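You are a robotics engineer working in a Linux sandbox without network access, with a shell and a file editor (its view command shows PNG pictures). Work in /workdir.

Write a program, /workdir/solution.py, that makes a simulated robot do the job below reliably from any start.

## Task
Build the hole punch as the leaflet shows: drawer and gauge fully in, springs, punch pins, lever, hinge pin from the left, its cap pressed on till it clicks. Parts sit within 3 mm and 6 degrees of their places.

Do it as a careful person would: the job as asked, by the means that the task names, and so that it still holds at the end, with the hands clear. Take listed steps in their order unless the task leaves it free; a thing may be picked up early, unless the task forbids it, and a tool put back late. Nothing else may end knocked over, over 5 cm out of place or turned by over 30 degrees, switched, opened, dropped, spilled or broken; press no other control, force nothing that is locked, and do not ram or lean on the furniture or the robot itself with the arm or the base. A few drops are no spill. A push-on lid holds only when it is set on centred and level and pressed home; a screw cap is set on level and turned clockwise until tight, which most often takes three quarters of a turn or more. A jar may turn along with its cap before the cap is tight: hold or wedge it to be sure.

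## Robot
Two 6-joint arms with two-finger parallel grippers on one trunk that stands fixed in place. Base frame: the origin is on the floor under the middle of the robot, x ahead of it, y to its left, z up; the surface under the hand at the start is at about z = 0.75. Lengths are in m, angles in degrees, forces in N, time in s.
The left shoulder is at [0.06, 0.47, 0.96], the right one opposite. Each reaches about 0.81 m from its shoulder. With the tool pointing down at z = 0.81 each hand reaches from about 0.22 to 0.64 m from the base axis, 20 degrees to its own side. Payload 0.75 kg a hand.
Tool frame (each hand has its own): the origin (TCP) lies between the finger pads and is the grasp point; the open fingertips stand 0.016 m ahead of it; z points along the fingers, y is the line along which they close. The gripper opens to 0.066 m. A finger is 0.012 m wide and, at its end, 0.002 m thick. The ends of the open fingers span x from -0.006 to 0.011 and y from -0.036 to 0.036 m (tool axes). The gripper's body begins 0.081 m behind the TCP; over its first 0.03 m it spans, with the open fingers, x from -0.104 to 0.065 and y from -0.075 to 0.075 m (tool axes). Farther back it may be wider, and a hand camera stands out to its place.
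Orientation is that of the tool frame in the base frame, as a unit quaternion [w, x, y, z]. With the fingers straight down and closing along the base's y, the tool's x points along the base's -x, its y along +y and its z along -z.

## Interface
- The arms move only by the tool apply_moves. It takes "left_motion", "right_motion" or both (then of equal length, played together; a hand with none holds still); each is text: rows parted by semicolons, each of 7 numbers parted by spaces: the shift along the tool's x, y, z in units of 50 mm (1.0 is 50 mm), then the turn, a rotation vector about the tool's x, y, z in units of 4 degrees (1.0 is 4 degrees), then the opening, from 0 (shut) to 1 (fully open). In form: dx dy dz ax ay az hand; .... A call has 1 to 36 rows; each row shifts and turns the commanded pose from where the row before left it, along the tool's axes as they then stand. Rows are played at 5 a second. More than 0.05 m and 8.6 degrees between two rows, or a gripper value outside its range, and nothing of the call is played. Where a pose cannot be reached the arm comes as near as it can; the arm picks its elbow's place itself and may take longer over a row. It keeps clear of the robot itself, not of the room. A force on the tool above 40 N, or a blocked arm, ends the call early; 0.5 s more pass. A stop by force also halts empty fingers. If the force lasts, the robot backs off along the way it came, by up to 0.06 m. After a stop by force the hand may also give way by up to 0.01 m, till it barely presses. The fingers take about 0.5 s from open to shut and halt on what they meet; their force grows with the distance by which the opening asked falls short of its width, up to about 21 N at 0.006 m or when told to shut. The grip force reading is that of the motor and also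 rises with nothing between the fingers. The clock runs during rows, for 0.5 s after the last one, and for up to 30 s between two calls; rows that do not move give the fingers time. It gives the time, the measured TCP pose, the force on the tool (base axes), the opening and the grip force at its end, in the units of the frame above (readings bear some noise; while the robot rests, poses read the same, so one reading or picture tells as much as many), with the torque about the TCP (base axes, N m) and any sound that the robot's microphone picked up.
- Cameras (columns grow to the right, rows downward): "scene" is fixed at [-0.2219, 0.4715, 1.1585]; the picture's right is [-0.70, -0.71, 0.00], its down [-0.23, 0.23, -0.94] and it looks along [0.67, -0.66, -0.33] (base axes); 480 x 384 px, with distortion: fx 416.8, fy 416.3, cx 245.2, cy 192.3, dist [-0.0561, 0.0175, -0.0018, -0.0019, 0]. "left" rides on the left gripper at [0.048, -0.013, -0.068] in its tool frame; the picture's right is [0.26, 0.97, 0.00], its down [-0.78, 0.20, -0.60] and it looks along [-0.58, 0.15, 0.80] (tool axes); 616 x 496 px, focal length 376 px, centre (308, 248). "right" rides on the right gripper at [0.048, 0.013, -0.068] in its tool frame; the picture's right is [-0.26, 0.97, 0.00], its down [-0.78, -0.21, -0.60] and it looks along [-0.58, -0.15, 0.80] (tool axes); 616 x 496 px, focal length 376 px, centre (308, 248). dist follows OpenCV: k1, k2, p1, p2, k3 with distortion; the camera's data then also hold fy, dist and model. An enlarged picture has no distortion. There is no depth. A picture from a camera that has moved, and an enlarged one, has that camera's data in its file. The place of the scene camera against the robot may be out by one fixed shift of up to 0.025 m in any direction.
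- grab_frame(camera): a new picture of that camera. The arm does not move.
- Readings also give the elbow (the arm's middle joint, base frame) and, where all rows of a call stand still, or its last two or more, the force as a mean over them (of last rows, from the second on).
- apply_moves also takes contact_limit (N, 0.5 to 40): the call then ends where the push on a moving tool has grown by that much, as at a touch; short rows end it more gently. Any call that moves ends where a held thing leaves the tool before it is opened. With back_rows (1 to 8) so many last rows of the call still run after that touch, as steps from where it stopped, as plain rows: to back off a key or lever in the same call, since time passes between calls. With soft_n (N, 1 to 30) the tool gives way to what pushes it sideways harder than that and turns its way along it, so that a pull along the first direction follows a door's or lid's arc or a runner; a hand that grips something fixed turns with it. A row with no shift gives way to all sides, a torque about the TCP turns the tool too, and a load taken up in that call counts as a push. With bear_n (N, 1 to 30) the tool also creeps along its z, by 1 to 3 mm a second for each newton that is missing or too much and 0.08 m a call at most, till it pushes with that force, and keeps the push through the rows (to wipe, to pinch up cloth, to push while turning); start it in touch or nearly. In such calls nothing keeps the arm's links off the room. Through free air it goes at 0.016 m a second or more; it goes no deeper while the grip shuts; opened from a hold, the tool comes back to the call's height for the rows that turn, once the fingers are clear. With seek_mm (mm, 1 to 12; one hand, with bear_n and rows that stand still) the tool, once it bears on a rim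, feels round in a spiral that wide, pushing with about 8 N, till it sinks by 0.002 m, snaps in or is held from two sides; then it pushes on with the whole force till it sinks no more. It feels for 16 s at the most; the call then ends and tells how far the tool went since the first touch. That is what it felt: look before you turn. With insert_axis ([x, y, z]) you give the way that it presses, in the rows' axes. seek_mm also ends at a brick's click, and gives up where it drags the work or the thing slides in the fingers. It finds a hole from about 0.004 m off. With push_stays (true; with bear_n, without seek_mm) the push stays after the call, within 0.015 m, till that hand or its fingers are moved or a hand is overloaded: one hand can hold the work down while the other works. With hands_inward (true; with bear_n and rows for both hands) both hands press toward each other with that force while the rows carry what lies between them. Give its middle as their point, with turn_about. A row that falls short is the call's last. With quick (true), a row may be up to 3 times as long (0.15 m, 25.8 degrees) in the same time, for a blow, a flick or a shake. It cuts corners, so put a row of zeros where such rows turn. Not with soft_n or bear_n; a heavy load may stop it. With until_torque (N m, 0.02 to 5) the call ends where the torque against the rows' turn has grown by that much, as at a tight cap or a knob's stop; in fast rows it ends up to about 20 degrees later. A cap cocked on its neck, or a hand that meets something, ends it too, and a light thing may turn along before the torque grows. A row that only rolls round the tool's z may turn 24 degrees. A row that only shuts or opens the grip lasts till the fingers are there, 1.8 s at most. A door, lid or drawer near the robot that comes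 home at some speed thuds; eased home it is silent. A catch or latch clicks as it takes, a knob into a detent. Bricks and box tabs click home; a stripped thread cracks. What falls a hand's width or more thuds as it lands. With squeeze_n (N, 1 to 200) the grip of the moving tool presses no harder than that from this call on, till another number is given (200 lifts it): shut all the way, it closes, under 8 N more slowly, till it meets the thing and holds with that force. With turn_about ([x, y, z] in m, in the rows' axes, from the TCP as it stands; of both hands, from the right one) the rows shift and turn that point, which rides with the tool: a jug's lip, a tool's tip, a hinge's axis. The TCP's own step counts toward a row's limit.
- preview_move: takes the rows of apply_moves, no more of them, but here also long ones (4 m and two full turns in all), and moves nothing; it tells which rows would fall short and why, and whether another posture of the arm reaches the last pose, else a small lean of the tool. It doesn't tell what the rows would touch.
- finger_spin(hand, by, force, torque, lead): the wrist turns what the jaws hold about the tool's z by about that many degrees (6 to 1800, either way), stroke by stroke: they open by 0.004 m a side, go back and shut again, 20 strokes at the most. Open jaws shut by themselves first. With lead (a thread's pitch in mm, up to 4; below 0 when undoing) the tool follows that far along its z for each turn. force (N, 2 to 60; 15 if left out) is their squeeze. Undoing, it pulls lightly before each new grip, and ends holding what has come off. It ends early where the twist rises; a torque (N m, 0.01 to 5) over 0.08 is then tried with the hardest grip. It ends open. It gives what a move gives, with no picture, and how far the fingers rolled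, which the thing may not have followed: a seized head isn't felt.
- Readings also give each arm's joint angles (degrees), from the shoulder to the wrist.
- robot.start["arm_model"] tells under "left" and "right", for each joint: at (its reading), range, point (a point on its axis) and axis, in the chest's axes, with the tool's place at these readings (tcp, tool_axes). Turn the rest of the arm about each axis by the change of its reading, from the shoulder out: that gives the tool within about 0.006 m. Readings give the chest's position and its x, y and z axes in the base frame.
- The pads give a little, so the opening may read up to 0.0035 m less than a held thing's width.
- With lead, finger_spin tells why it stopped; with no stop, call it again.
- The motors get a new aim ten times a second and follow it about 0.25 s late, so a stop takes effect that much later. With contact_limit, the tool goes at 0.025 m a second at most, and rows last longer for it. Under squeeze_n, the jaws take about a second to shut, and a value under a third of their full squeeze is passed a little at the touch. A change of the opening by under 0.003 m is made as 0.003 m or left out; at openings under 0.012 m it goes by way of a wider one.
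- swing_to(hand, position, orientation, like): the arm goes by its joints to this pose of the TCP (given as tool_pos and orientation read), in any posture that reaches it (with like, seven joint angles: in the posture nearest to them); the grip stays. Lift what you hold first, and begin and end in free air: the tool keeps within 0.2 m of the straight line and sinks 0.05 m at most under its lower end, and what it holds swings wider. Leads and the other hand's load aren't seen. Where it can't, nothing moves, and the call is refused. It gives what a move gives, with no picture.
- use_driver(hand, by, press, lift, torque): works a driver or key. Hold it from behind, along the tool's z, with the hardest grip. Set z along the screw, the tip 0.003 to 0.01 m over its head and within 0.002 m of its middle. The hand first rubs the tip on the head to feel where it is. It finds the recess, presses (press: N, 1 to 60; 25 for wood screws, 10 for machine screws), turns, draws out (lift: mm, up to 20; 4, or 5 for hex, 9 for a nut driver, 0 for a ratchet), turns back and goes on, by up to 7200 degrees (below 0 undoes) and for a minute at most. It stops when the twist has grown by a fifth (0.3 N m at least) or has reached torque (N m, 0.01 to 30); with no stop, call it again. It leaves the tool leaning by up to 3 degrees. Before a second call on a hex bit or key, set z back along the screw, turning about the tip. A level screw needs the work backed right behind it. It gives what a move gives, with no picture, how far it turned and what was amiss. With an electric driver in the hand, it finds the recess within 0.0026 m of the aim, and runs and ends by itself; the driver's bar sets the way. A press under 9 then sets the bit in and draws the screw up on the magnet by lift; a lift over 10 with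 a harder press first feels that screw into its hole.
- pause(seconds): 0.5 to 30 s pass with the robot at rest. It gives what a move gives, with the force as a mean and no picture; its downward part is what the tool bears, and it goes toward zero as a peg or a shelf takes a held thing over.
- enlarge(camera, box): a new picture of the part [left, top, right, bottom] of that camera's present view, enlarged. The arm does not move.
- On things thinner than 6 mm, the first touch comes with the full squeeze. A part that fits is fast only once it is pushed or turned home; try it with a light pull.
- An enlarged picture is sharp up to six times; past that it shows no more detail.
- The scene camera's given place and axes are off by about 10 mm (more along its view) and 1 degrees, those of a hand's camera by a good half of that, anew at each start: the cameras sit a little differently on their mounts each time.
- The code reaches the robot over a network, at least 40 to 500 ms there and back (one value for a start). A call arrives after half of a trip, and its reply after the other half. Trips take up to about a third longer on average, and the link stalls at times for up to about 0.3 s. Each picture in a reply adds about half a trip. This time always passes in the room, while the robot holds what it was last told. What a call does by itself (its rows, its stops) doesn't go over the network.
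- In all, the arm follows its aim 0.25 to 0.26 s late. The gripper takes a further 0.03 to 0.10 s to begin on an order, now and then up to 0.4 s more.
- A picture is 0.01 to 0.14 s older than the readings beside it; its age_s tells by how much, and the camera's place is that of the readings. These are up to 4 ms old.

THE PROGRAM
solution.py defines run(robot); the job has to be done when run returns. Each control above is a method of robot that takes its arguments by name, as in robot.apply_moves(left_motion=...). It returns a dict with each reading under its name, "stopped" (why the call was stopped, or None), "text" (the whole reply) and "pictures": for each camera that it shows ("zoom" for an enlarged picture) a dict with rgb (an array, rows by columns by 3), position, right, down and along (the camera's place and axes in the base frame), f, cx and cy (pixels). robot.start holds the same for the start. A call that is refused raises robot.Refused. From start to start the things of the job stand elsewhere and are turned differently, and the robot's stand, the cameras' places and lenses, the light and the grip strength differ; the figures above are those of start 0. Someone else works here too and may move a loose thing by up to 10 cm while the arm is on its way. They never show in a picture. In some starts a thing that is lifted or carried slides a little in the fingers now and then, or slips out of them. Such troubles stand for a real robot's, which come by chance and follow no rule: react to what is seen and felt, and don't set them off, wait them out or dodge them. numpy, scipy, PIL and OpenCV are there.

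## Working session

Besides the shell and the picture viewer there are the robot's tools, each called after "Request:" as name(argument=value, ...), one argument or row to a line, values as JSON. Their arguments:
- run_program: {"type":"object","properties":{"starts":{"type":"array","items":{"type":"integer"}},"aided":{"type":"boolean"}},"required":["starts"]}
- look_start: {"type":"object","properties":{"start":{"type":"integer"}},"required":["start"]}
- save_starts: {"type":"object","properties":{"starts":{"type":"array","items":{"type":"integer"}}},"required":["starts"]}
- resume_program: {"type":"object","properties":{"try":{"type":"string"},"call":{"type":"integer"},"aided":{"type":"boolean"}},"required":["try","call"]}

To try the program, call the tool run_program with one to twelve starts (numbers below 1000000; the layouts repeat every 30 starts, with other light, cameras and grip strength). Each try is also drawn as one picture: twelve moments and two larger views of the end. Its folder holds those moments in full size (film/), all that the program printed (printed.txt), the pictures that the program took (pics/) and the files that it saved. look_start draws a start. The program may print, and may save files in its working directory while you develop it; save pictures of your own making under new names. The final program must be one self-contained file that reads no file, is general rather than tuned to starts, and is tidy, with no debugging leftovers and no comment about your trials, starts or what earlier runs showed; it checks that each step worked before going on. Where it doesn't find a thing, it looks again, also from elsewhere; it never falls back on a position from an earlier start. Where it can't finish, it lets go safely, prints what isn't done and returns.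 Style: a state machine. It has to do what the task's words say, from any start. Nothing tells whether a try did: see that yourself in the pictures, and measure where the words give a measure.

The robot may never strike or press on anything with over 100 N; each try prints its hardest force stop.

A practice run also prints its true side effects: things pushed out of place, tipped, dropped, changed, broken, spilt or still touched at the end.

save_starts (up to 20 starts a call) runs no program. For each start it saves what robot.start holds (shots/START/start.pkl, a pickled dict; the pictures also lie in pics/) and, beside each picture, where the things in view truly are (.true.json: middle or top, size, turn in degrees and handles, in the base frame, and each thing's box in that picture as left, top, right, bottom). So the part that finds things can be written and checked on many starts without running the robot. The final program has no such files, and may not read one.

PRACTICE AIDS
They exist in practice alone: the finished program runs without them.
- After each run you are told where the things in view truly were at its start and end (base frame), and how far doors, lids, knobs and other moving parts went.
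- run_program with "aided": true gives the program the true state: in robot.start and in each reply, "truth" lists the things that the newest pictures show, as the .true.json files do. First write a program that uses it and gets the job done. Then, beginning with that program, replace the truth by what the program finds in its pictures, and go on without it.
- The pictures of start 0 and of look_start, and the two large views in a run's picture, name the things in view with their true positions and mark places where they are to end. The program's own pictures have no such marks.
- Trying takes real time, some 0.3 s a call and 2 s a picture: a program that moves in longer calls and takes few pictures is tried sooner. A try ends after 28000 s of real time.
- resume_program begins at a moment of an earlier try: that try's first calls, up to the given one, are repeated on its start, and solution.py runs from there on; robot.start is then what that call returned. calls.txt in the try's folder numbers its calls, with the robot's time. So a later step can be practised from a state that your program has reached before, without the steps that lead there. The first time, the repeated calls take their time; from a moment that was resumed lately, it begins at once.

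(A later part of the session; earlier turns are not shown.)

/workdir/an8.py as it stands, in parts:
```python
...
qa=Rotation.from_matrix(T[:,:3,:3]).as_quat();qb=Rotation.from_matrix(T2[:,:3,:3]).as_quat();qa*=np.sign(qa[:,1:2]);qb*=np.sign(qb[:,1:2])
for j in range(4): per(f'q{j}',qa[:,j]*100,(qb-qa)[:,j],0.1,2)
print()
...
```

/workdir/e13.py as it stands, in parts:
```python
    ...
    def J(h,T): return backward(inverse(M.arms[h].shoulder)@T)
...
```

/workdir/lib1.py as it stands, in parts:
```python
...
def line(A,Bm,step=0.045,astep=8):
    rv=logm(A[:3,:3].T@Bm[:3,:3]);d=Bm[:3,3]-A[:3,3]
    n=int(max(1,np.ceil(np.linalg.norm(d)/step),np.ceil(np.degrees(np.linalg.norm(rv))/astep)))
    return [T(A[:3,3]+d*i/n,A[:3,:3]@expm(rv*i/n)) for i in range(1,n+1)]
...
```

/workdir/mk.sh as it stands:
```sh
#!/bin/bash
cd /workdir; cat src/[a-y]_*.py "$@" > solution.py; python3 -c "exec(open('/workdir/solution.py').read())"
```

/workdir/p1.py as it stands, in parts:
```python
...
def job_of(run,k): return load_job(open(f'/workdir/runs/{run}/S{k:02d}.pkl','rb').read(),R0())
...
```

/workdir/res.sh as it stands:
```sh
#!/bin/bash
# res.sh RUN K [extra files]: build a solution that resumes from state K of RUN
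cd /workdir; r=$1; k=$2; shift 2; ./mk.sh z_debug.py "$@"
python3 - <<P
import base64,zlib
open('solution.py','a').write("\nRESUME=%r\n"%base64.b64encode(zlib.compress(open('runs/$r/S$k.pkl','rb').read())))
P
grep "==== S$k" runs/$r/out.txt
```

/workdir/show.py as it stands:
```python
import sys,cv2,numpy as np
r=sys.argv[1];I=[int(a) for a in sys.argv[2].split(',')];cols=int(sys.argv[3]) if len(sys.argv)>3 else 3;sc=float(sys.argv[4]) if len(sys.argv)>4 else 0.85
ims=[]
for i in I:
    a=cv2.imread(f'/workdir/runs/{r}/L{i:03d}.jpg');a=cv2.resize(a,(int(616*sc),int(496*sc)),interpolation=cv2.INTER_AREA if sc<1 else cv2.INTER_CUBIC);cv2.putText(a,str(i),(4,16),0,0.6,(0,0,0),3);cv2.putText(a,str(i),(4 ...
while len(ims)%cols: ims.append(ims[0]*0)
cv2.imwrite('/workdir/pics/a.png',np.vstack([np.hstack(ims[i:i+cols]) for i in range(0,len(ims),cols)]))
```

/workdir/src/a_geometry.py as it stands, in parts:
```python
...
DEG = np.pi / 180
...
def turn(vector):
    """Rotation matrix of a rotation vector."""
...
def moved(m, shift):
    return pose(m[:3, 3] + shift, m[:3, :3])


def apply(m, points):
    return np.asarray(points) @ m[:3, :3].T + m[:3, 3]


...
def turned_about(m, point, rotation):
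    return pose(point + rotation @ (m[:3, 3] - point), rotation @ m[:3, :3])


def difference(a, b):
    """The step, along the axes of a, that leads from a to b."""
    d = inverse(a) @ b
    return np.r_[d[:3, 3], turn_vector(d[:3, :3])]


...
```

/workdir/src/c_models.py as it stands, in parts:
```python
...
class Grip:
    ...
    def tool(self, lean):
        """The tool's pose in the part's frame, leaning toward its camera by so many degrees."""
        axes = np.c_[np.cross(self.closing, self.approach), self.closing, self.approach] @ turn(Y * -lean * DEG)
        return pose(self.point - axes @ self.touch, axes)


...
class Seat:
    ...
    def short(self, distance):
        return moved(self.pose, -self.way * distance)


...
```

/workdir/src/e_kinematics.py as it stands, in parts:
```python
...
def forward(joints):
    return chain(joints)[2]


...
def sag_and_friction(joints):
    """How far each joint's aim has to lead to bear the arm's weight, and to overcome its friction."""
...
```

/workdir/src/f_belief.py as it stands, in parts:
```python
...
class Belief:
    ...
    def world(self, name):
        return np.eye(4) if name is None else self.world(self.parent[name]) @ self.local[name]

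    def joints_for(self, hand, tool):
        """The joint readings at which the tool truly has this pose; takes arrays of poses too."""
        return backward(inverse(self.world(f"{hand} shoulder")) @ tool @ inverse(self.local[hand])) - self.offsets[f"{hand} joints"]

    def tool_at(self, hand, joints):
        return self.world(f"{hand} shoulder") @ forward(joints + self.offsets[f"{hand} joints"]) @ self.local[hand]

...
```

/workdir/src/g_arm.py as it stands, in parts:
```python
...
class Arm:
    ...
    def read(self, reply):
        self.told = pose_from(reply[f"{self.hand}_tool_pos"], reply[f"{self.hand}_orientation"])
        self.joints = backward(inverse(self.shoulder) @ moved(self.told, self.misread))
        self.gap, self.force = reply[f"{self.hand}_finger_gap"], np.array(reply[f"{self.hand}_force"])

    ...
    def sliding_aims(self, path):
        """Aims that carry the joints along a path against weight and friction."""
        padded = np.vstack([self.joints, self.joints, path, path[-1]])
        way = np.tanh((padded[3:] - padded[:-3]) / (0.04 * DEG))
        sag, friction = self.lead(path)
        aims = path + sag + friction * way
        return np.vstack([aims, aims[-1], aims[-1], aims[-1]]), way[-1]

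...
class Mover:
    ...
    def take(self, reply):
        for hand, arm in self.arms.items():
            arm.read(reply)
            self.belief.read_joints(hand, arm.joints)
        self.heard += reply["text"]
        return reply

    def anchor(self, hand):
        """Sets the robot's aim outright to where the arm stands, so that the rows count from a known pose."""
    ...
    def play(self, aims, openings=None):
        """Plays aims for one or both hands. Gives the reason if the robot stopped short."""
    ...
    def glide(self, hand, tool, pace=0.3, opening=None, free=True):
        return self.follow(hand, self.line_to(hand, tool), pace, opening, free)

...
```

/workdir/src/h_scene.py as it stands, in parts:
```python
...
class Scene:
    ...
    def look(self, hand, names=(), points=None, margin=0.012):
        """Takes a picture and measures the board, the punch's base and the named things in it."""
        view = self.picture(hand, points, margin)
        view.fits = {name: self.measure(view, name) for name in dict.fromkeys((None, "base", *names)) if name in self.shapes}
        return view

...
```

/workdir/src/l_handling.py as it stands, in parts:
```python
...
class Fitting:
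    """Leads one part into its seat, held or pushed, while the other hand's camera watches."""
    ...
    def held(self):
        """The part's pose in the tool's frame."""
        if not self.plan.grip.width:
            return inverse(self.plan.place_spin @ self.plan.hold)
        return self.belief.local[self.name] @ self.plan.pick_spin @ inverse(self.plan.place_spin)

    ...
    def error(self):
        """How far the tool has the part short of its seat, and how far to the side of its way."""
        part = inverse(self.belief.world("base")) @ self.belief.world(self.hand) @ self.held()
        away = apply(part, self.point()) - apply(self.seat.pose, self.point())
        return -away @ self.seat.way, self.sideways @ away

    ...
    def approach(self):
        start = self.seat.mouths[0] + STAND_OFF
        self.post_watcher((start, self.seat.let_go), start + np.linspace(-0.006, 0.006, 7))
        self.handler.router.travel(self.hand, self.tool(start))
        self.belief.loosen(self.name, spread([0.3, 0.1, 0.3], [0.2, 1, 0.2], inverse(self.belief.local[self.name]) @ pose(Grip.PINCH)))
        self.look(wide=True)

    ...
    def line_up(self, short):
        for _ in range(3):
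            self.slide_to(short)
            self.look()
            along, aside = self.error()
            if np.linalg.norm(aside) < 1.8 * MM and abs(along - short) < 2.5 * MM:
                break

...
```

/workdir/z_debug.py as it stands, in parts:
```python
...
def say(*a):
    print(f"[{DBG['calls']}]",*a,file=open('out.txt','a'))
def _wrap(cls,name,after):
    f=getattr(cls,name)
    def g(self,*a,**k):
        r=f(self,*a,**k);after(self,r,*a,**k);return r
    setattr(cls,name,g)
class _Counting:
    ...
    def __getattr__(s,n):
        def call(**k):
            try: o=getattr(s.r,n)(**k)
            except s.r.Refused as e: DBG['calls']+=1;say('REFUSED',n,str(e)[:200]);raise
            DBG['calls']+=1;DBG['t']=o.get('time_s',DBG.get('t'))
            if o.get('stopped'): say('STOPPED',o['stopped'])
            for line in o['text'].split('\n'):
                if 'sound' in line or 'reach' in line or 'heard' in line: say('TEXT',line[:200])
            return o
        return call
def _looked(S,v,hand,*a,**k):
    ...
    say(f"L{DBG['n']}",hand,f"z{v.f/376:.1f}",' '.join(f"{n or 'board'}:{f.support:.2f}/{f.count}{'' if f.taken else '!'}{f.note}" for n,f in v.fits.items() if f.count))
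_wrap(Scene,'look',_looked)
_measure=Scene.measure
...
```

View /workdir/pics/a.png

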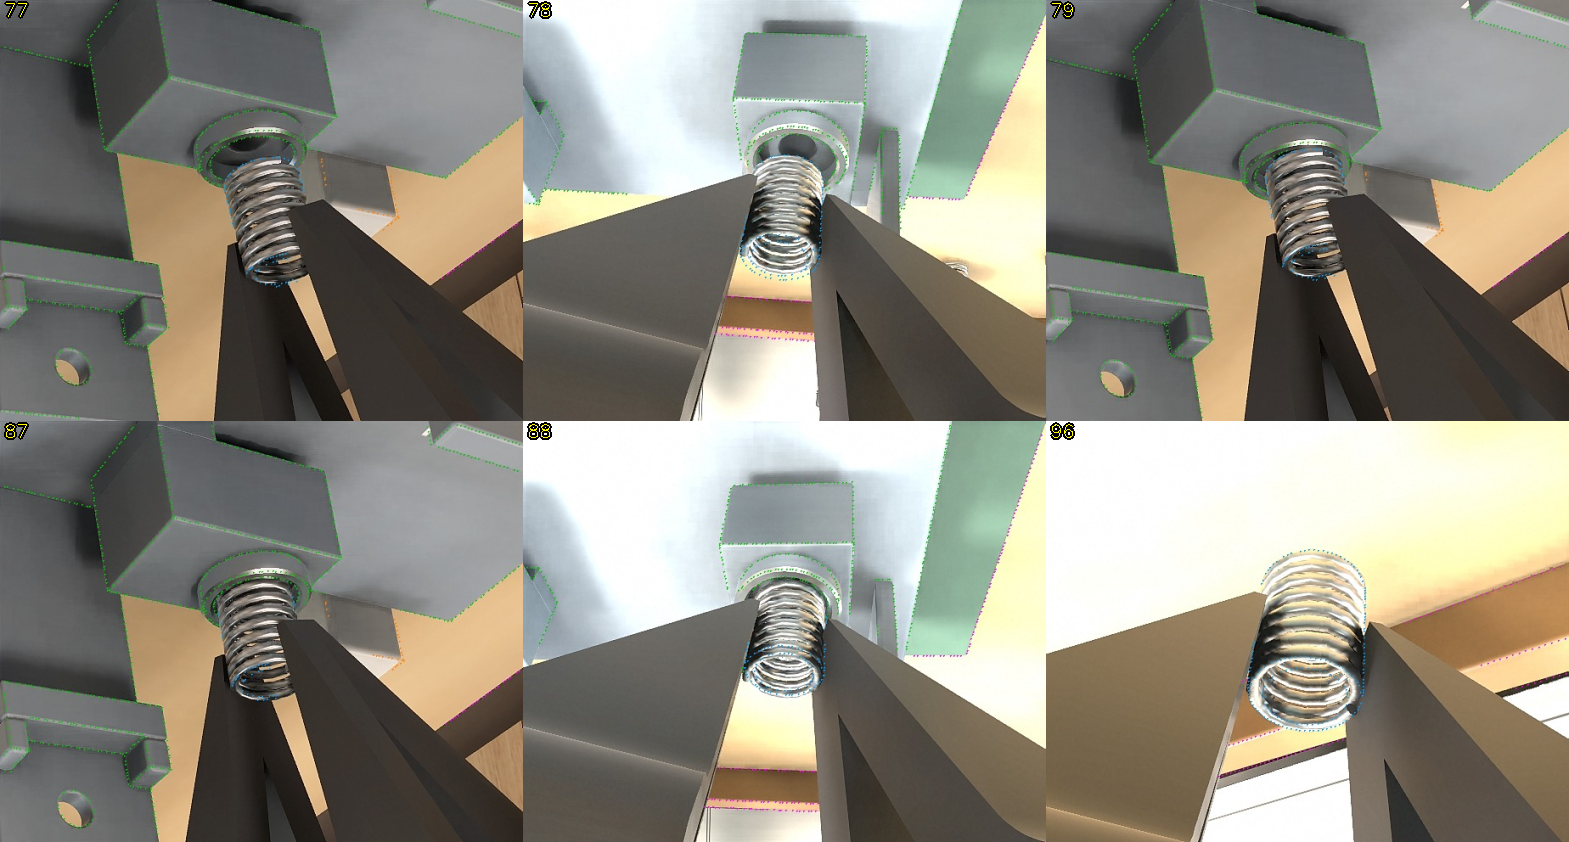

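```bash
cd /workdir; cat > x1.py <<'E'
def steer(M,hand,point,goals,holds=3):
    arm,B=M.arms[hand],M.belief
    here=apply(B.world(hand),point)
    rates=np.array([apply(B.tool_at(hand,arm.joints+np.eye(6)[k]*1e-5),point)-here for k in range(3)]).T/1e-5
    path=arm.joints+np.pad(np.linalg.solve(rates,(np.array(goals)-here).T).T,((0,0),(0,3)))
    aims,way=arm.sliding_aims(path)
    aims[:,3:]=arm.aim[3:]
    return M.play({hand:aims})
def go(J):
    F=Fitting(J.handler,J.name,J.seat,J.plan);F.approach();F.line_up(0.007);M=J.mover;B=J.belief;h=F.hand;rng=np.random.default_rng(0)
    def spot(short,off): return apply(B.world('base')@moved(F.seat.short(short),np.dot(off,F.sideways)),F.seat.tip)
    for mode in ('peck','tilt','seek'):
      for trial in range(6 if mode!='seek' else 4):
        T=F.tool(0.008,rng.normal(size=2)*1.2)
        if mode=='tilt': T=turned_about(T,spot(0.007,[0,0]),turn(T[:3,1]*10*DEG))
        M.glide(h,moved(B.world(h),Z*0.006),0.15);M.glide(h,T,0.15)
        if trial%3==0: F.look()
        tip=apply(F.held(),F.seat.tip);off=np.zeros(2);res=[]
        if mode=='seek':
            M.glide(h,F.tool(0.0045,rng.normal(size=2)*1.2),0.15);e0=F.error()
            r=M.take(M.robot.apply_moves(**{h+'_motion':';'.join(['0 0 0 0 0 0 0']*5)},bear_n=3,seek_mm=6,insert_axis=(B.world(h)[:3,:3].T@-Z).tolist()));M.anchor(h)
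            say('SEEK',e0[0]*1000,e0[1]*1000,'->',F.error()[0]*1000,F.error()[1]*1000,r['stopped'],[l for l in r['text'].split('\n') if not l.startswith(('left_','right_','chest'))]);F.look();continue
        for k in range(7):
            now=F.error()[0];top=0.0075
            shorts=list(np.linspace(now,top,3)[1:])+[top]+list(np.linspace(top,0.0003,6)[1:])
            steer(M,h,tip,[spot(s,off) for s in shorts]);al,si=F.error();res.append(f"{al*1000:.1f}({si[0]*1000:.1f},{si[1]*1000:.1f})")
            if al<0.0022: break
            off=off-0.6*si
        say('PECK',mode,*res,'t',DBG['t'])
      F.look()
E
./res.sh 020_start0 18 x1.py
```

```text
[203] ==== S18 insert right spring ('left', 20) cpu 19 t 459.0
```

Request:
resume_program(
  try="020_start0",
  call=203,
)

```text
start 0: the program ran to its end; ended at 619 s after 69 calls; force stops 0; side effects: punch base is still touched; punch spring is still touched; picture: runs/024_start0/film.png
truly, at the start (base frame, m): chip drawer middle [0.339, -0.333, 0.771], turned 48.0 degrees; paper gauge middle [0.293, 0.213, 0.773], turned -90.0 degrees; return spring middle [0.492, 0.041, 0.771], turned 38.0 degrees; punch pin middle [0.492, -0.103, 0.783], turned -168.0 degrees; return spring middle [0.48, 0.125, 0.771], turned -90.0 degrees; punch pin middle [0.508, -0.177, 0.783], turned -115.0 degrees; punch lever middle [0.429, 0.225, 0.779], turned -90.0 degrees; hinge pin middle [0.434, -0.316, 0.774], turned 0.0 degrees; pin cap middle [0.49, -0.328, 0.774], turned -157.0 degrees; punch base middle [0.375, -0.05, 0.806], turned -90.0 degrees; punch parts board middle [0.395, -0.05, 0.765], turned -90.0 degrees; punch leaflet middle [0.663, -0.062, 0.883], turned -88.0 degrees; index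 card middle [0.66, 0.32, 0.751], turned -87.0 degrees
truly, at the end (base frame, m): chip drawer middle [0.39, -0.063, 0.776], turned -90.0 degrees; paper gauge middle [0.341, -0.033, 0.783], turned -90.0 degrees; return spring middle [0.394, -0.097, 0.822], turned 22.0 degrees; punch pin middle [0.492, -0.103, 0.783], turned -168.0 degrees; return spring middle [0.389, -0.017, 0.814], turned -88.0 degrees; punch pin middle [0.508, -0.177, 0.783], turned -115.0 degrees; punch lever middle [0.429, 0.225, 0.779], turned -90.0 degrees; hinge pin middle [0.434, -0.316, 0.774], turned 0.0 degrees; pin cap middle [0.49, -0.328, 0.774], turned -157.0 degrees; punch base middle [0.375, -0.051, 0.808], turned -90.0 degrees; punch parts board middle [0.395, -0.05, 0.765], turned -90.0 degrees; punch leaflet middle [0.663, -0.062, 0.883], turned -88.0 degrees
attr(s.r,n)(**k)
           ~~~~~~~~~~~~~~^^^^^
           ~~~~~~~~~~~~^^
Refused: row 1 steps farther than a row can; nothing moved
```

```bash
cd /workdir; cut -c1-260 runs/024_start0/out.txt | sed 's/ sd \[.*//' | grep -v "^\[[0-9]*\] L" | head -70
```

```text
[204] watch right True [  39.23 -249.9   292.45]
[210]    look short 22.0 aside [-1.03  3.13] rot [-0.14 -0.83 -0.35] F [-7.3 11.8  0. ]
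[211]    slide_to 7.0 short 8.7 aside [0.27 2.59] rot [-0.02 -0.19 -0.14] F [ 5.3 -9.1  0.1]
[213]    look short 8.6 aside [0.36 2.05] rot [-0.08 -0.22 -0.53] F [ 5.3 -9.1  0.1]
[214]    slide_to 7.0 short 9.0 aside [-0.38  3.34] rot [ 0.32 -0.24 -0.07] F [  7.5 -13.9  -0.1]
[216]    look short 8.9 aside [-0.56  2.75] rot [ 0.14 -0.19 -0.28] F [  7.5 -13.9  -0.1]
[217]    slide_to 7.0 short 9.9 aside [1.55 2.2 ] rot [ 0.06 -0.26 -0.06] F [  6.4 -12.1   0.8]
[219]    look short 9.9 aside [1.56 2.22] rot [ 0.   -0.34 -0.46] F [  6.4 -12.1   0.8]
[223]    look short 9.5 aside [1.13 2.24] rot [-0.16  1.83 -0.24] F [ 0.2 -0.8 -0.3]
[226] PECK peck 4.6(3.4,4.3) 3.9(0.3,0.3) 1.4(-1.2,-1.0) t 500.1
[234] PECK peck 4.8(2.6,5.3) 4.6(-0.3,0.8) 4.3(-0.1,0.4) 4.5(1.1,1.1) 4.5(1.5,1.1) 1.5(-0.7,-0.5) t 523.3
[238] PECK peck 4.9(3.3,7.7) 1.0(-1.2,-1.0) t 534.2
[242]    look short 15.3 aside [3.71 6.83] rot [ 0.23 -1.43 -0.26] F [ 3.8 -5.3  1.3]
[249] PECK peck 4.4(3.3,4.9) 4.3(-0.5,2.7) 4.3(-0.5,2.7) 4.2(2.3,1.9) 4.5(0.0,-1.7) 4.3(0.9,-0.3) 4.5(0.1,2.1) t 561.4
[254] PECK peck 4.5(2.2,6.3) 4.4(0.5,3.9) 0.5(-0.4,-0.7) t 575.3
[262] PECK peck 4.4(3.8,6.1) 4.5(3.3,5.1) 4.3(-2.4,3.7) 4.5(0.7,-0.4) 4.5(1.1,0.0) 0.3(-0.3,-0.6) t 598.1
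[264]    look short 0.0 aside [ 0.36 -0.27] rot [-0.08  0.7   0.15] F [-8.9 15.1  3. ]
[268]    look short 7.2 aside [-7.31 -3.2 ] rot [0.24 8.95 0.14] F [-0.2  0.2 -1.6]
[272] REFUSED apply_moves row 1 steps farther than a row can; nothing moved
[272] Traceback (most recent call last):
  File "solution.py", line 1961, in run
    go(J)
    ~~^^^
  File "solution.py", line 1989, in go
    steer(M,h,tip,[spot(s,off) for s in shorts]);al,si=F.error();res.append(f"{al*1000:.1f}({si[0]*1000:.1f},{si[1]*1000:.1f})")
    ~~~~~^^^^^^^^^^^^^^^^^^^^^^^^^^^^^^^^^^^^^^^
  File "solution.py", line 1971, in steer
    return M.play({hand:aims})
           ~~~~~~^^^^^^^^^^^^^
  File "solution.py", line 1000, in play
    reply = self.take(self.robot.apply_moves(**motion))
                      ~~~~~~~~~~~~~~~~~~~~~~^^^^^^^^^^
  File "solution.py", line 1892, in call
    try: o=getattr(s.r,n)(**k)
           ~~~~~~~~~~~~~~^^^^^
           ~~~~~~~~~~~~^^
Refused: row 1 steps farther than a row can; nothing moved
```

```bash
cd /workdir; cat p1.py; cat > t1.py <<'E'
exec(open('/workdir/p1.py').read().split('if __name__')[0].split('\nJ=')[0])
for k in (14,18):
    J=job_of('020_start0',k);F=Fitting(J.handler,J.name,J.seat,J.plan);a=J.scene.arms[F.hand]
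    print(J.belief.joints_for(F.hand,F.tool(0.005))/DEG,a.bias/DEG,a.drag,a.misread)
E
python3 t1.py; sed -n 200,215p runs/024_start0/calls.txt; sed -n 200,215p runs/020_start0/calls.txt
```

```text
exec(open('/workdir/dev.py').read());exec(open('/workdir/z_debug.py').read())
def say(*a): pass
class R0:
    Refused=Exception
def job_of(run,k): return load_job(open(f'/workdir/runs/{run}/S{k:02d}.pkl','rb').read(),R0())
if __name__=='__main__':
    J=job_of('019_start0',2);B=J.belief;P=J.planner;S=J.scene
    for n,seat in SEATS.items():
        t=time.time();pl=P.to_seat(n,seat,B.world(n));print(n,[(p.hand,p.lean,round(float(p.cost))) for p in pl[:4]],round(time.time()-t,1))
        if not pl:
            r=P.stopover(n,seat,B.world(n));print('  stop',r and (fmtp(r[0]),r[1].hand,r[1].lean),round(time.time()-t,1))
        B.put(n,'base',seat.pose,spread(1,1))
        if seat.push:
            p=P.to_push(n,seat,seat.let_go);print('  push',p and (p.hand,p.lean,p.cost))
            for lean in (30,50,70):
              if n in('cap','hinge pin'):
                T=B.world('base')@seat.pose@seat.push.tool(lean);q=B.joints_for(p.hand,T);Jt=(lever_of(pose(-Grip.NAIL))@joint_twists(q))[:3];Jw=T[:3,:3]@Jt
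                print('    ',lean,q/DEG,'lead deg@25N',Jw.T@seat.way*25/STIFFNESS/DEG,'C mm/N',Jw@(Jw.T@seat.way/STIFFNESS)*1000)
[-58.79  45.56  64.75  11.49  57.91 -50.23] [ 0.06 -0.19  0.31  0.03 -0.1   0.06] [1.03 0.85 1.   1.54 1.24 1.01] [ 0. -0.  0.]
[-59.6   56.84  43.06   2.42  62.09 -16.86] [ 0.07 -0.27  0.44  0.05 -0.24  0.06] [1.07 0.85 1.09 1.55 1.3  1.1 ] [ 0. -0.  0.]
200 454.1 s apply_moves
201 456.0 s apply_moves
202 459.0 s apply_moves
203 459.4 s enlarge
204 465.0 s apply_moves
205 465.2 s grab_frame
206 470.6 s apply_moves
207 470.9 s grab_frame
208 471.5 s enlarge
209 472.1 s grab_frame
210 472.8 s enlarge
211 476.2 s apply_moves
212 476.5 s enlarge
213 477.1 s enlarge
214 479.9 s apply_moves
215 480.2 s enlarge
200 454.1 s apply_moves
201 456.0 s apply_moves
202 459.0 s apply_moves
203 459.4 s enlarge
204 465.0 s apply_moves
205 465.3 s grab_frame
206 470.3 s apply_moves
207 470.6 s grab_frame
208 471.1 s enlarge
209 471.9 s grab_frame
210 472.6 s enlarge
211 475.7 s apply_moves
212 476.0 s enlarge
213 476.7 s enlarge
214 484.6 s apply_moves
215 484.9 s enlarge
```

```bash
cd /workdir; cut -c1-200 runs/024_start0/out.txt | grep "^\[[0-9]*\] L"; ls runs/024_start0; python3 show.py 024_start0 101,109,111,112,113,115 3 0.85
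```

```text
[205] L97 right z1.0 board:0.96/379(1.0,0.2d) base:0.79/311(0.4,0.1d)
[207] L98 right z1.0 board:0.96/368(0.3,0.0d) base:0.80/244(0.1,0.0d) right spring:0.52/10!(0.0,0.0d)
[208] L99 right z5.0 board:0.97/17(0.2,0.1d) base:0.78/490(0.2,0.0d) right spring:0.55/45(1.3,0.1d)
[209] L100 left z1.0 board:0.95/194(0.3,0.1d) base:0.76/416(1.4,0.2d) right spring:0.70/75(0.1,0.1d)
[210] L101 left z1.7 board:0.93/158(0.1,0.0d) base:0.77/490(0.3,0.1d) right spring:0.74/122(0.2,0.4d)
[212] L102 right z5.0 board:0.99/26(0.0,0.0d) base:0.76/490(0.2,0.1d) right spring:0.52/47(0.2,0.0d)
[213] L103 left z1.7 board:0.90/81(0.1,0.1d) base:0.75/490(0.6,0.1d) right spring:0.69/121(0.1,0.3d)
[215] L104 right z5.0 board:0.99/7!(0.0,0.0d) base:0.77/490(0.4,0.0d) right spring:0.56/47(0.2,0.0d)
[216] L105 left z1.7 board:0.90/88(0.2,0.0d) base:0.78/490(0.4,0.1d) right spring:0.70/121(0.1,0.2d)
[218] L106 right z5.0 board:0.99/35(0.0,0.0d) base:0.77/490(0.1,0.1d) right spring:0.57/47(0.1,0.0d)
[219] L107 left z1.7 board:0.91/78(0.0,0.0d) base:0.74/490(0.4,0.1d) right spring:0.66/121(0.0,0.4d)
[222] L108 right z5.0 board:0.99/33(0.0,0.0d) base:0.76/490(0.1,0.0d) right spring:0.76/49(1.3,2.3d)
[223] L109 left z1.7 board:0.89/79(0.2,0.1d) base:0.74/490(0.4,0.1d) right spring:0.69/119(0.2,0.5d)
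[241] L110 right z5.0 board:0.99/49(0.1,0.0d) base:0.77/490(0.3,0.0d) right spring:0.58/51(0.4,0.3d)
[242] L111 left z1.7 board:0.91/152(0.4,0.1d) base:0.73/490(0.2,0.1d) right spring:0.70/118(0.1,0.3d)
[263] L112 right z5.0 board:0.99/10!(0.0,0.0d) base:0.77/490(0.2,0.0d) right spring:0.68/32(1.2,0.0d)
[264] L113 left z1.7 board:0.95/45(0.2,0.1d) base:0.75/490(0.8,0.1d) right spring:0.66/97(0.1,0.2d)
[267] L114 right z5.0 base:0.79/447(0.2,0.0d) right spring:0.70/54(0.7,0.1d)
[268] L115 left z1.7 board:0.97/67(0.3,0.3d) base:0.76/394(0.3,0.1d) right spring:0.65/118(0.0,0.1d)
L097.jpg
L098.jpg
L099.jpg
L100.jpg
L101.jpg
L102.jpg
L103.jpg
L104.jpg
L105.jpg
L106.jpg
L107.jpg
L108.jpg
L109.jpg
L110.jpg
L111.jpg
L112.jpg
L113.jpg
L114.jpg
L115.jpg
calls.txt
film
film.png
out.txt
pics
printed.txt
solution.py
```

View /workdir/pics/a.png

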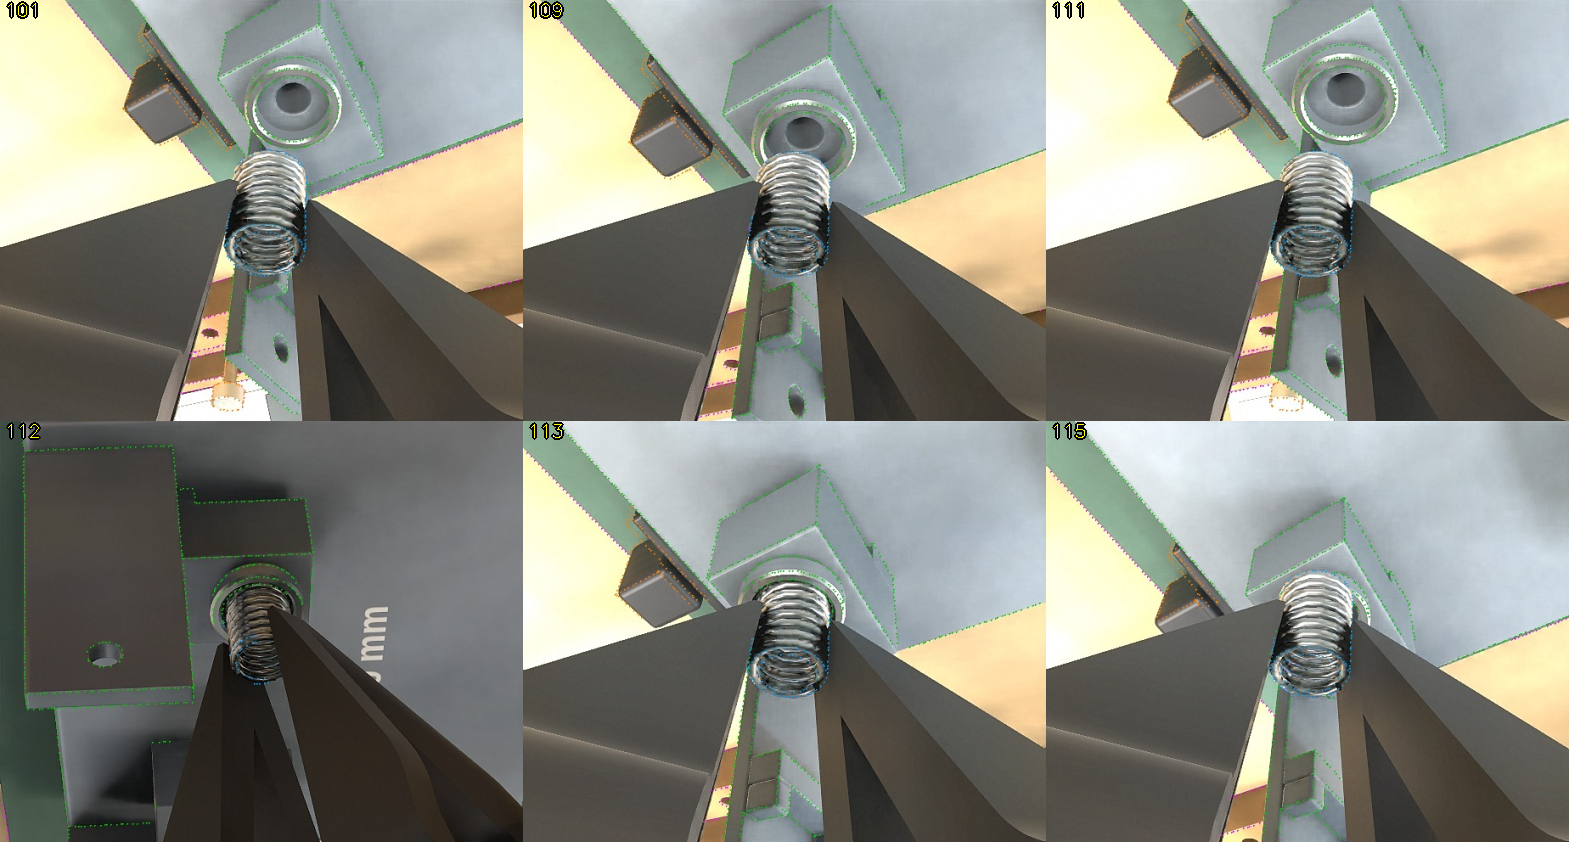

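```bash
cd /workdir; python3 - <<'E'
s=open('z_debug.py').read()
s=s.replace("""            for line in o['text'].split('\\n'):
                if 'sound' in line or 'reach' in line or 'heard' in line: say('TEXT',line[:200])
""","""            for line in o['text'].split('\\n') if n not in('enlarge','grab_frame') else []:
                if line.strip() and not line.startswith(('left_','right_','chest','time_s')): say('TEXT',line[:300])
""")
s=s.replace("def _wrap(cls","""def track(M,r,*a,**k):
    for h in a[0]:
        A=M.arms[h];q=A.aim-sag_and_friction(A.joints)[0];T=forward(A.joints);d=difference(forward(q),T)
        print(DBG['calls'],h[0],len(a[0][h]),(A.joints/DEG).round().astype(int),'res',(A.joints-q)/DEG,'mm',(T[:3,3]-forward(q)[:3,3])*1000,'F',A.force,file=open('track.txt','a'))
def _wrap(cls""")
s=s.replace("_wrap(Scene,'look',_looked)","_wrap(Scene,'look',_looked);_wrap(Mover,'play',track)")
open('z_debug.py','w').write(s)
s=open('x1.py').read()
s=s.replace("('peck','tilt','seek')","('peck','seek')").replace("range(6 if mode!='seek' else 4)","range(4)")
open('x1.py','w').write(s)
E
./res.sh 020_start0 18 x1.py
```

```text
[203] ==== S18 insert right spring ('left', 20) cpu 19 t 459.0
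```

Request:
resume_program(
  try="020_start0",
  call=203,
)

```text
start 0: the program ran to its end; ended at 680 s after 81 calls; force stops 0; side effects: punch spring is still touched; picture: runs/025_start0/film.png
truly, at the start (base frame, m): chip drawer middle [0.339, -0.333, 0.771], turned 48.0 degrees; paper gauge middle [0.293, 0.213, 0.773], turned -90.0 degrees; return spring middle [0.492, 0.041, 0.771], turned 38.0 degrees; punch pin middle [0.492, -0.103, 0.783], turned -168.0 degrees; return spring middle [0.48, 0.125, 0.771], turned -90.0 degrees; punch pin middle [0.508, -0.177, 0.783], turned -115.0 degrees; punch lever middle [0.429, 0.225, 0.779], turned -90.0 degrees; hinge pin middle [0.434, -0.316, 0.774], turned 0.0 degrees; pin cap middle [0.49, -0.328, 0.774], turned -157.0 degrees; punch base middle [0.375, -0.05, 0.806], turned -90.0 degrees; punch parts board middle [0.395, -0.05, 0.765], turned -90.0 degrees; punch leaflet middle [0.663, -0.062, 0.883], turned -88.0 degrees; index card middle [0.66, 0.32, 0.751], turned -87.0 degrees
truly, at the end (base frame, m): chip drawer middle [0.389, -0.062, 0.775], turned -90.0 degrees; paper gauge middle [0.341, -0.031, 0.782], turned -90.0 degrees; return spring middle [0.39, -0.093, 0.818], turned 23.0 degrees; punch pin middle [0.492, -0.103, 0.783], turned -168.0 degrees; return spring middle [0.389, -0.015, 0.812], turned -88.0 degrees; punch pin middle [0.508, -0.177, 0.783], turned -115.0 degrees; punch lever middle [0.429, 0.225, 0.779], turned -90.0 degrees; hinge pin middle [0.434, -0.316, 0.774], turned 0.0 degrees; pin cap middle [0.49, -0.328, 0.774], turned -157.0 degrees; punch base middle [0.375, -0.049, 0.806], turned -90.0 degrees; punch parts board middle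 [0.395, -0.05, 0.765], turned -90.0 degrees; punch leaflet middle [0.663, -0.062, 0.883], turned -88.0 degrees
```

```bash
cd /workdir; cut -c1-420 runs/025_start0/out.txt | sed 's/ sd \[.*//' | grep -v "^\[[0-9]*\] L" | head -50; cut -c1-150 runs/025_start0/track.txt
```

```text
[204] TEXT right joints allow a turn about the tool's z of: [250.0, -90.0]
[204] watch right True [  39.33 -249.7   292.45]
[206] TEXT left joints allow a turn about the tool's z of: [190.0, -150.0]
[210]    look short 15.2 aside [-0.22  1.42] rot [-0.29  0.21  0.5 ] F [-4.9  9.6 -1.5]
[211] TEXT left joints allow a turn about the tool's z of: [190.0, -150.0]
[211]    slide_to 7.0 short 6.4 aside [-0.75  2.06] rot [0.21 0.04 0.03] F [  8.9 -16.3  -0.8]
[213]    look short 6.2 aside [-0.91  1.9 ] rot [ 0.06  0.07 -0.09] F [  8.9 -16.3  -0.8]
[214] TEXT left joints allow a turn about the tool's z of: [190.0, -150.0]
[214]    slide_to 7.0 short 6.5 aside [-0.53  0.76] rot [-0.15  0.26 -0.1 ] F [-3.8  6.  -1.9]
[216]    look short 6.8 aside [-0.46  1.06] rot [-0.08  0.16 -0.1 ] F [-3.8  6.  -1.9]
[217] TEXT left joints allow a turn about the tool's z of: [190.0, -150.0]
[218] TEXT left joints allow a turn about the tool's z of: [190.0, -150.0]
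[220]    look short 8.6 aside [1.37 0.31] rot [-0.15  0.07 -0.06] F [-6.1  9.3 -1.3]
[221] TEXT left joints allow a turn about the tool's z of: [190.0, -150.0]
[222] TEXT left joints allow a turn about the tool's z of: [190.0, -150.0]
[223] TEXT left joints allow a turn about the tool's z of: [190.0, -150.0]
[224] TEXT left joints allow a turn about the tool's z of: [190.0, -150.0]
[224] PECK peck 4.8(3.4,5.8) 4.9(1.0,1.7) 4.7(-0.8,-0.8) 0.9(-0.8,-0.9) t 499.1
[225] TEXT left joints allow a turn about the tool's z of: [190.0, -160.0]
[226] TEXT left joints allow a turn about the tool's z of: [190.0, -150.0]
[227] TEXT left joints allow a turn about the tool's z of: [190.0, -150.0]
[228] TEXT left joints allow a turn about the tool's z of: [190.0, -150.0]
[229] TEXT left joints allow a turn about the tool's z of: [190.0, -150.0]
[230] TEXT left joints allow a turn about the tool's z of: [190.0, -150.0]
[231] TEXT left joints allow a turn about the tool's z of: [190.0, -150.0]
[231] PECK peck 4.8(3.7,6.2) 3.0(-0.3,-0.2) 4.7(1.2,1.8) 4.1(0.8,0.6) 0.9(-0.9,-1.0) t 518.6
[232] TEXT left joints allow a turn about the tool's z of: [190.0, -150.0]
[233] TEXT left joints allow a turn about the tool's z of: [190.0, -150.0]
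[234] TEXT left joints allow a turn about the tool's z of: [190.0, -150.0]
[235] TEXT left joints allow a turn about the tool's z of: [190.0, -150.0]
[236] TEXT left joints allow a turn about the tool's z of: [190.0, -150.0]
[237] TEXT left joints allow a turn about the tool's z of: [190.0, -150.0]
[237] PECK peck 5.0(2.9,6.6) 4.9(0.8,1.7) 4.7(0.6,0.6) 1.1(-0.9,-0.7) t 535.4
[238] TEXT left joints allow a turn about the tool's z of: [190.0, -150.0]
[239] TEXT left joints allow a turn about the tool's z of: [190.0, -150.0]
[241]    look short 11.9 aside [3.04 3.92] rot [-0.02 -0.37  0.01] F [-4.5  6.6 -0.6]
[242] TEXT left joints allow a turn about the tool's z of: [190.0, -150.0]
[243] TEXT left joints allow a turn about the tool's z of: [190.0, -150.0]
[244] TEXT left joints allow a turn about the tool's z of: [190.0, -150.0]
[245] TEXT left joints allow a turn about the tool's z of: [190.0, -150.0]
[246] TEXT left joints allow a turn about the tool's z of: [190.0, -150.0]
[247] TEXT left joints allow a turn about the tool's z of: [190.0, -150.0]
[248] TEXT left joints allow a turn about the tool's z of: [190.0, -150.0]
[248] PECK peck 4.7(3.3,8.1) 4.7(-0.1,3.2) 4.4(0.9,-1.5) 4.5(2.2,1.7) 5.0(-1.8,-2.5) 4.7(-0.8,1.1) 0.9(-1.1,-0.7) t 562.5
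[250]    look short 0.6 aside [-0.8  -0.39] rot [0.02 1.   0.11] F [-10.2  16.4   1.9]
[251] TEXT left joints allow a turn about the tool's z of: [190.0, -150.0]
[252] TEXT left joints allow a turn about the tool's z of: [190.0, -150.0]
[254]    look short 7.9 aside [0.49 0.05] rot [-0.06  0.04 -0.14] F [-3.2  6.4 -0.8]
[255] TEXT left joints allow a turn about the tool's z of: [190.0, -150.0]
[256] TEXT left joints allow a turn about the tool's z of: [190.0, -160.0]
204 r 21 [ 25  11  89  21  78 -83] res [-0.12  0.11 -0.21 -0.09  0.4  -0.12] mm [ 0.17 -1.13  0.18] F [0.9 0.  0. ]
206 l 20 [-60  57  41   2  64 -16] res [-0.18  0.7  -1.38  0.06  1.02  0.18] mm [-1.11 -1.59 -0.32] F [-4.9  9.6 -1.5]
211 l 9 [-60  57  43   2  62 -17] res [-0.16  0.81 -1.37 -0.27  0.62  0.04] mm [-1.2  -2.95 -1.23] F [  8.9 -16.3  -0.8]
214 l 8 [-60  57  43   2  62 -17] res [-0.18  0.84 -1.5   0.04  1.06 -0.25] mm [-1.07 -1.8  -1.14] F [-3.8  6.  -1.9]
217 l 7 [-60  57  42   2  63 -16] res [-0.07  0.73 -1.12 -0.26  0.55  0.28] mm [-0.73 -1.92 -1.72] F [  8.9 -16.   -1.2]
218 l 8 [-59  57  43   2  63 -17] res [-0.01  0.9  -1.81  0.08  1.21  0.03] mm [ 1.01 -1.32 -0.09] F [-6.1  9.3 -1.3]
221 l 11 [-59  58  40   2  63 -17] res [-0.03  0.35 -2.37 -0.08  1.42  0.04] mm [ 1.81 -4.    9.26] F [-10.3  17.4   0.9]
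222 l 11 [-59  57  43   2  62 -17] res [-0.05 -0.32 -0.96 -0.1   0.72  0.02] mm [ 0.58 -2.48  8.81] F [-9.6 16.2  2.5]
223 l 11 [-59  56  44   2  62 -17] res [-0.09 -0.33 -1.03 -0.11  0.69 -0.05] mm [ 0.37 -3.16  9.34] F [-7.6 13.   2.1]
224 l 11 [-59  57  43   2  62 -16] res [-0.04  0.01 -1.06 -0.31  0.63  0.19] mm [ 0.05 -2.79  5.73] F [-10.2  17.4   1.2]
225 l 7 [-59  57  41   2  63 -16] res [-0.09  0.72 -2.07 -0.23  0.9   0.28] mm [ 0.59 -4.33  3.82] F [ 1.2 -1.8  1.5]
226 l 8 [-59  57  42   2  63 -16] res [-0.08  1.09 -1.93 -0.23  1.13  0.14] mm [-0.3  -2.49 -1.4 ] F [-4.6  6.7 -1.6]
227 l 11 [-59  58  41   2  62 -17] res [-0.11  0.03 -1.71 -0.06  0.74  0.1 ] mm [ 1.19 -4.66  9.53] F [0.4 0.7 2.6]
228 l 11 [-59  57  43   2  63 -16] res [-0.02  0.12 -1.7  -0.25  1.11  0.24] mm [ 0.84 -3.35  8.02] F [-7.4 12.5  1.9]
229 l 11 [-59  57  42   2  63 -16] res [-0.09 -0.02 -1.65 -0.14  0.99  0.21] mm [ 0.75 -3.94  9.42] F [-10.2  16.2   1.5]
230 l 11 [-59  57  42   2  62 -17] res [-0.04  0.09 -1.73 -0.1   0.84  0.09] mm [ 1.65 -4.1   8.83] F [-3.   6.1  3.9]
231 l 11 [-59  57  43   2  63 -16] res [-0.04  0.3  -1.66 -0.21  0.92  0.15] mm [ 0.86 -3.39  5.88] F [-9.2 17.3  0.8]
232 l 7 [-59  57  41   2  64 -16] res [-0.05  0.83 -1.65 -0.36  0.78  0.22] mm [-0.18 -2.97  0.12] F [-1.7  4.2 -1. ]
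233 l 8 [-59  57  42   2  62 -16] res [ 0.    1.27 -1.99 -0.24  0.96  0.36] mm [ 0.66 -2.4  -2.91] F [ 2.  -2.7 -2. ]
234 l 11 [-59  58  41   2  62 -16] res [-0.1   0.21 -2.18 -0.33  0.98  0.34] mm [ 0.91 -5.72 10.2 ] F [-2.2  4.6  2.2]
235 l 11 [-59  57  42   2  63 -17] res [-0.16  0.14 -2.04 -0.18  1.13  0.1 ] mm [ 0.37 -5.18  9.9 ] F [-7.9 12.5  2.7]
236 l 11 [-59  57  43   2  62 -17] res [-0.07 -0.05 -1.63 -0.25  0.93  0.06] mm [ 0.73 -4.2   9.64] F [-8.9 15.   4.8]
237 l 11 [-59  57  42   2  63 -17] res [-0.12  0.56 -2.27 -0.33  1.46  0.01] mm [-0.16 -4.27  6.23] F [-8.9 16.   1.9]
238 l 7 [-59  57  40   2  64 -17] res [-0.06  0.8  -2.2  -0.26  0.74  0.1 ] mm [ 1.2  -4.91  3.96] F [ 6.4 -8.5  1.7]
239 l 8 [-59  57  40   2  64 -17] res [-0.1   1.16 -2.77  0.02  1.63  0.11] mm [ 0.94 -3.53  2.56] F [-4.5  6.6 -0.6]
242 l 11 [-60  59  39   2  64 -17] res [-0.13  0.59 -2.89 -0.13  1.61  0.02] mm [ 1.12 -5.42  9.7 ] F [-9.6 16.6  2.3]
243 l 11 [-60  57  42   2  63 -17] res [-0.23 -0.05 -1.53 -0.21  0.67 -0.05] mm [-0.55 -5.43  9.35] F [-9.7 15.7  4.7]
244 l 11 [-59  57  42   2  63 -16] res [-0.05  0.49 -2.78 -0.36  1.48  0.14] mm [ 1.63 -5.81 10.12] F [-10.2  15.7   2.9]
245 l 11 [-59  57  42   2  62 -17] res [-0.11  0.06 -1.7  -0.09  0.53  0.01] mm [ 1.45 -5.34  9.36] F [-0.7  2.3  5.2]
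246 l 11 [-60  57  43   2  63 -17] res [-0.11  0.09 -2.09 -0.12  1.1   0.06] mm [ 1.27 -5.21 10.76] F [-10.5  17.    3.6]
247 l 11 [-60  57  42   2  63 -16] res [-0.15  0.02 -1.81 -0.29  0.94  0.15] mm [ 0.15 -5.21 10.02] F [-8.5 15.4  4.1]
248 l 11 [-59  57  42   2  63 -17] res [-0.2   0.34 -1.8  -0.31  0.88  0.06] mm [-0.71 -5.08  6.38] F [-10.2  16.4   1.9]
251 l 7 [-59  57  41   1  64 -16] res [-0.08  0.88 -2.08 -0.41  0.63  0.25] mm [ 0.48 -5.03  2.42] F [ 5.1 -9.2  1.9]
252 l 10 [-59  56  44   2  62 -17] res [-0.01  1.26 -2.22 -0.16  1.35  0.16] mm [ 0.73 -2.17 -1.66] F [-3.2  6.4 -0.8]
255 l 7 [-60  56  44   2  61 -17] res [-0.08  0.67 -1.49 -0.22  0.47 -0.04] mm [ 0.3  -3.65  1.23] F [-3.7  6.6  0.3]
260 l 7 [-59  56  43   2  61 -16] res [-0.06  0.4  -0.91 -0.08  0.49 -0.07] mm [-0.07 -1.57  0.72] F [-0.3  1.3 -0.8]
261 l 9 [-60  55  45   2  61 -17] res [ 0.11  0.49 -0.46  0.01  0.22  0.12] mm [ 1.15  0.45 -2.81] F [-4.2  6.9 -2.2]
262 l 7 [-60  56  45   2  60 -17] res [-0.03  0.47 -0.59 -0.19  0.08  0.08] mm [-0.11 -1.51 -1.67] F [ 3.9 -6.1 -0.8]
267 l 7 [-59  53  50   1  55 -16] res [-0.08  0.48 -1.53 -0.06  0.78 -0.02] mm [ 0.82 -3.35  3.37] F [  6.4 -10.1   0.8]
268 l 11 [-59  56  44   2  62 -17] res [ 0.09  0.64 -1.63  0.08  1.36 -0.01] mm [ 1.64 -0.16  1.51] F [-7.2 12.4 -1.5]
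269 l 8 [-60  57  43   2  62 -17] res [-0.11  0.78 -1.43  0.23  0.94 -0.26] mm [ 0.2  -1.26 -0.81] F [-1.3  0.9 -1.5]
274 l 7 [-59  57  40   1  62 -15] res [-0.07  0.35 -1.52 -0.02  0.92 -0.07] mm [ 0.56 -2.42  4.63] F [-0.2 -1.7  0.9]
275 l 9 [-59  57  42   2  63 -17] res [ 0.1   0.5  -1.15  0.2   0.89 -0.07] mm [1.9  0.26 0.61] F [-7.3 10.7 -1.6]
278 l 7 [-59  56  44   2  61 -17] res [ 0.02  0.49 -0.99 -0.21  0.58  0.12] mm [ 0.32 -1.17 -0.  ] F [-2.   3.3 -0.8]
```

```bash
cd /workdir; sed -i "s/('left_','right_','chest','time_s')/('left_','right_','chest','time_s','left joints','right joints')/" z_debug.py; grep -v "joints allow a turn about the tool's z of: \[[-0-9., ]*\]$" runs/025_start0/out.txt | cut -c1-520 | sed 's/ sd \[.*//' | grep -v "^\[[0-9]*\] L" | tail -22; sed -n 254,282p runs/025_start0/calls.txt | tr '\n' ';'
```

```text
[220]    look short 8.6 aside [1.37 0.31] rot [-0.15  0.07 -0.06] F [-6.1  9.3 -1.3]
[224] PECK peck 4.8(3.4,5.8) 4.9(1.0,1.7) 4.7(-0.8,-0.8) 0.9(-0.8,-0.9) t 499.1
[231] PECK peck 4.8(3.7,6.2) 3.0(-0.3,-0.2) 4.7(1.2,1.8) 4.1(0.8,0.6) 0.9(-0.9,-1.0) t 518.6
[237] PECK peck 5.0(2.9,6.6) 4.9(0.8,1.7) 4.7(0.6,0.6) 1.1(-0.9,-0.7) t 535.4
[241]    look short 11.9 aside [3.04 3.92] rot [-0.02 -0.37  0.01] F [-4.5  6.6 -0.6]
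[248] PECK peck 4.7(3.3,8.1) 4.7(-0.1,3.2) 4.4(0.9,-1.5) 4.5(2.2,1.7) 5.0(-1.8,-2.5) 4.7(-0.8,1.1) 0.9(-1.1,-0.7) t 562.5
[250]    look short 0.6 aside [-0.8  -0.39] rot [0.02 1.   0.11] F [-10.2  16.4   1.9]
[254]    look short 7.9 aside [0.49 0.05] rot [-0.06  0.04 -0.14] F [-3.2  6.4 -0.8]
[256] TEXT the left tool went since the first touch: [0.001, -0.0013, -0.0005]
[257] SEEK 7.7414043513083435 [0.13 3.3 ] -> 4.314149623611228 [2.41 7.14] None ['time_s: 591.3', "left joints allow a turn about the tool's z of: [190.0, -160.0]", 'the left tool went since the first touch: [0.001, -0.0013, -0.0005]']
[259]    look short 7.1 aside [2.56 7.46] rot [ 0.9  -1.67  0.03] F [-6.   9.  -1.8]
[263] TEXT the left tool went since the first touch: [0.0004, 0.003, -0.0045]
[264] SEEK 4.624535628256425 [-1.24  0.04] -> 0.4184563369485639 [ 0.87 -0.2 ] None ['time_s: 618.7', "left joints allow a turn about the tool's z of: [190.0, -160.0]", 'the left tool went since the first touch: [0.0004, 0.003, -0.0045]']
[266]    look short 1.0 aside [ 0.62 -0.23] rot [ 1.58 -2.75  0.74] F [-4.5  7.9 -2.1]
[270] TEXT the left tool went since the first touch: [0.0048, -0.0013, -0.0001]
[271] SEEK 5.375491013547999 [1.11 1.71] -> 6.500008879744466 [8.6  7.47] None ['time_s: 647.1', "left joints allow a turn about the tool's z of: [190.0, -160.0]", 'the left tool went since the first touch: [0.0048, -0.0013, -0.0001]']
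[273]    look short 6.4 aside [8.44 7.4 ] rot [ 0.85 -1.6   0.4 ] F [-7.4 12.8 -2.2]
[277]    look short 9.8 aside [1.71 0.7 ] rot [-0.21 -0.13 -0.18] F [-7.3 10.7 -1.6]
[279] TEXT the left tool went since the first touch: [-0.0022, -0.003, -0.0001]
[280] SEEK 5.761782242839645 [-0.36  0.94] -> 5.964340324229482 [0.49 8.69] None ['time_s: 676.2', "left joints allow a turn about the tool's z of: [190.0, -160.0]", 'the left tool went since the first touch: [-0.0022, -0.003, -0.0001]']
[282]    look short 4.5 aside [ 1.69 10.12] rot [ 0.95 -2.12  0.51] F [-7.5 11.8 -1.4]
[284]    look short 5.9 aside [0.98 9.35] rot [ 0.7  -0.14 -0.08] F [-7.5 11.8 -1.4]
254 570.3 s enlarge;255 573.1 s apply_moves;256 591.3 s apply_moves;257 592.3 s swing_to;258 592.6 s enlarge;259 593.2 s enlarge;260 595.8 s apply_moves;261 598.5 s apply_moves;262 600.7 s apply_moves;263 618.7 s apply_moves;264 619.7 s swing_to;265 620.0 s enlarge;266 620.8 s enlarge;267 623.5 s apply_moves;268 626.5 s apply_moves;269 628.9 s apply_moves;270 647.1 s apply_moves;271 648.1 s swing_to;272 648.4 s enlarge;273 648.9 s enlarge;274 651.6 s apply_moves;275 654.2 s apply_moves;276 654.5 s enlarge;277 655.2 s enlarge;278 657.9 s apply_moves;279 676.2 s apply_moves;280 677.2 s swing_to;281 677.5 s enlarge;282 678.1 s enlarge;
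```

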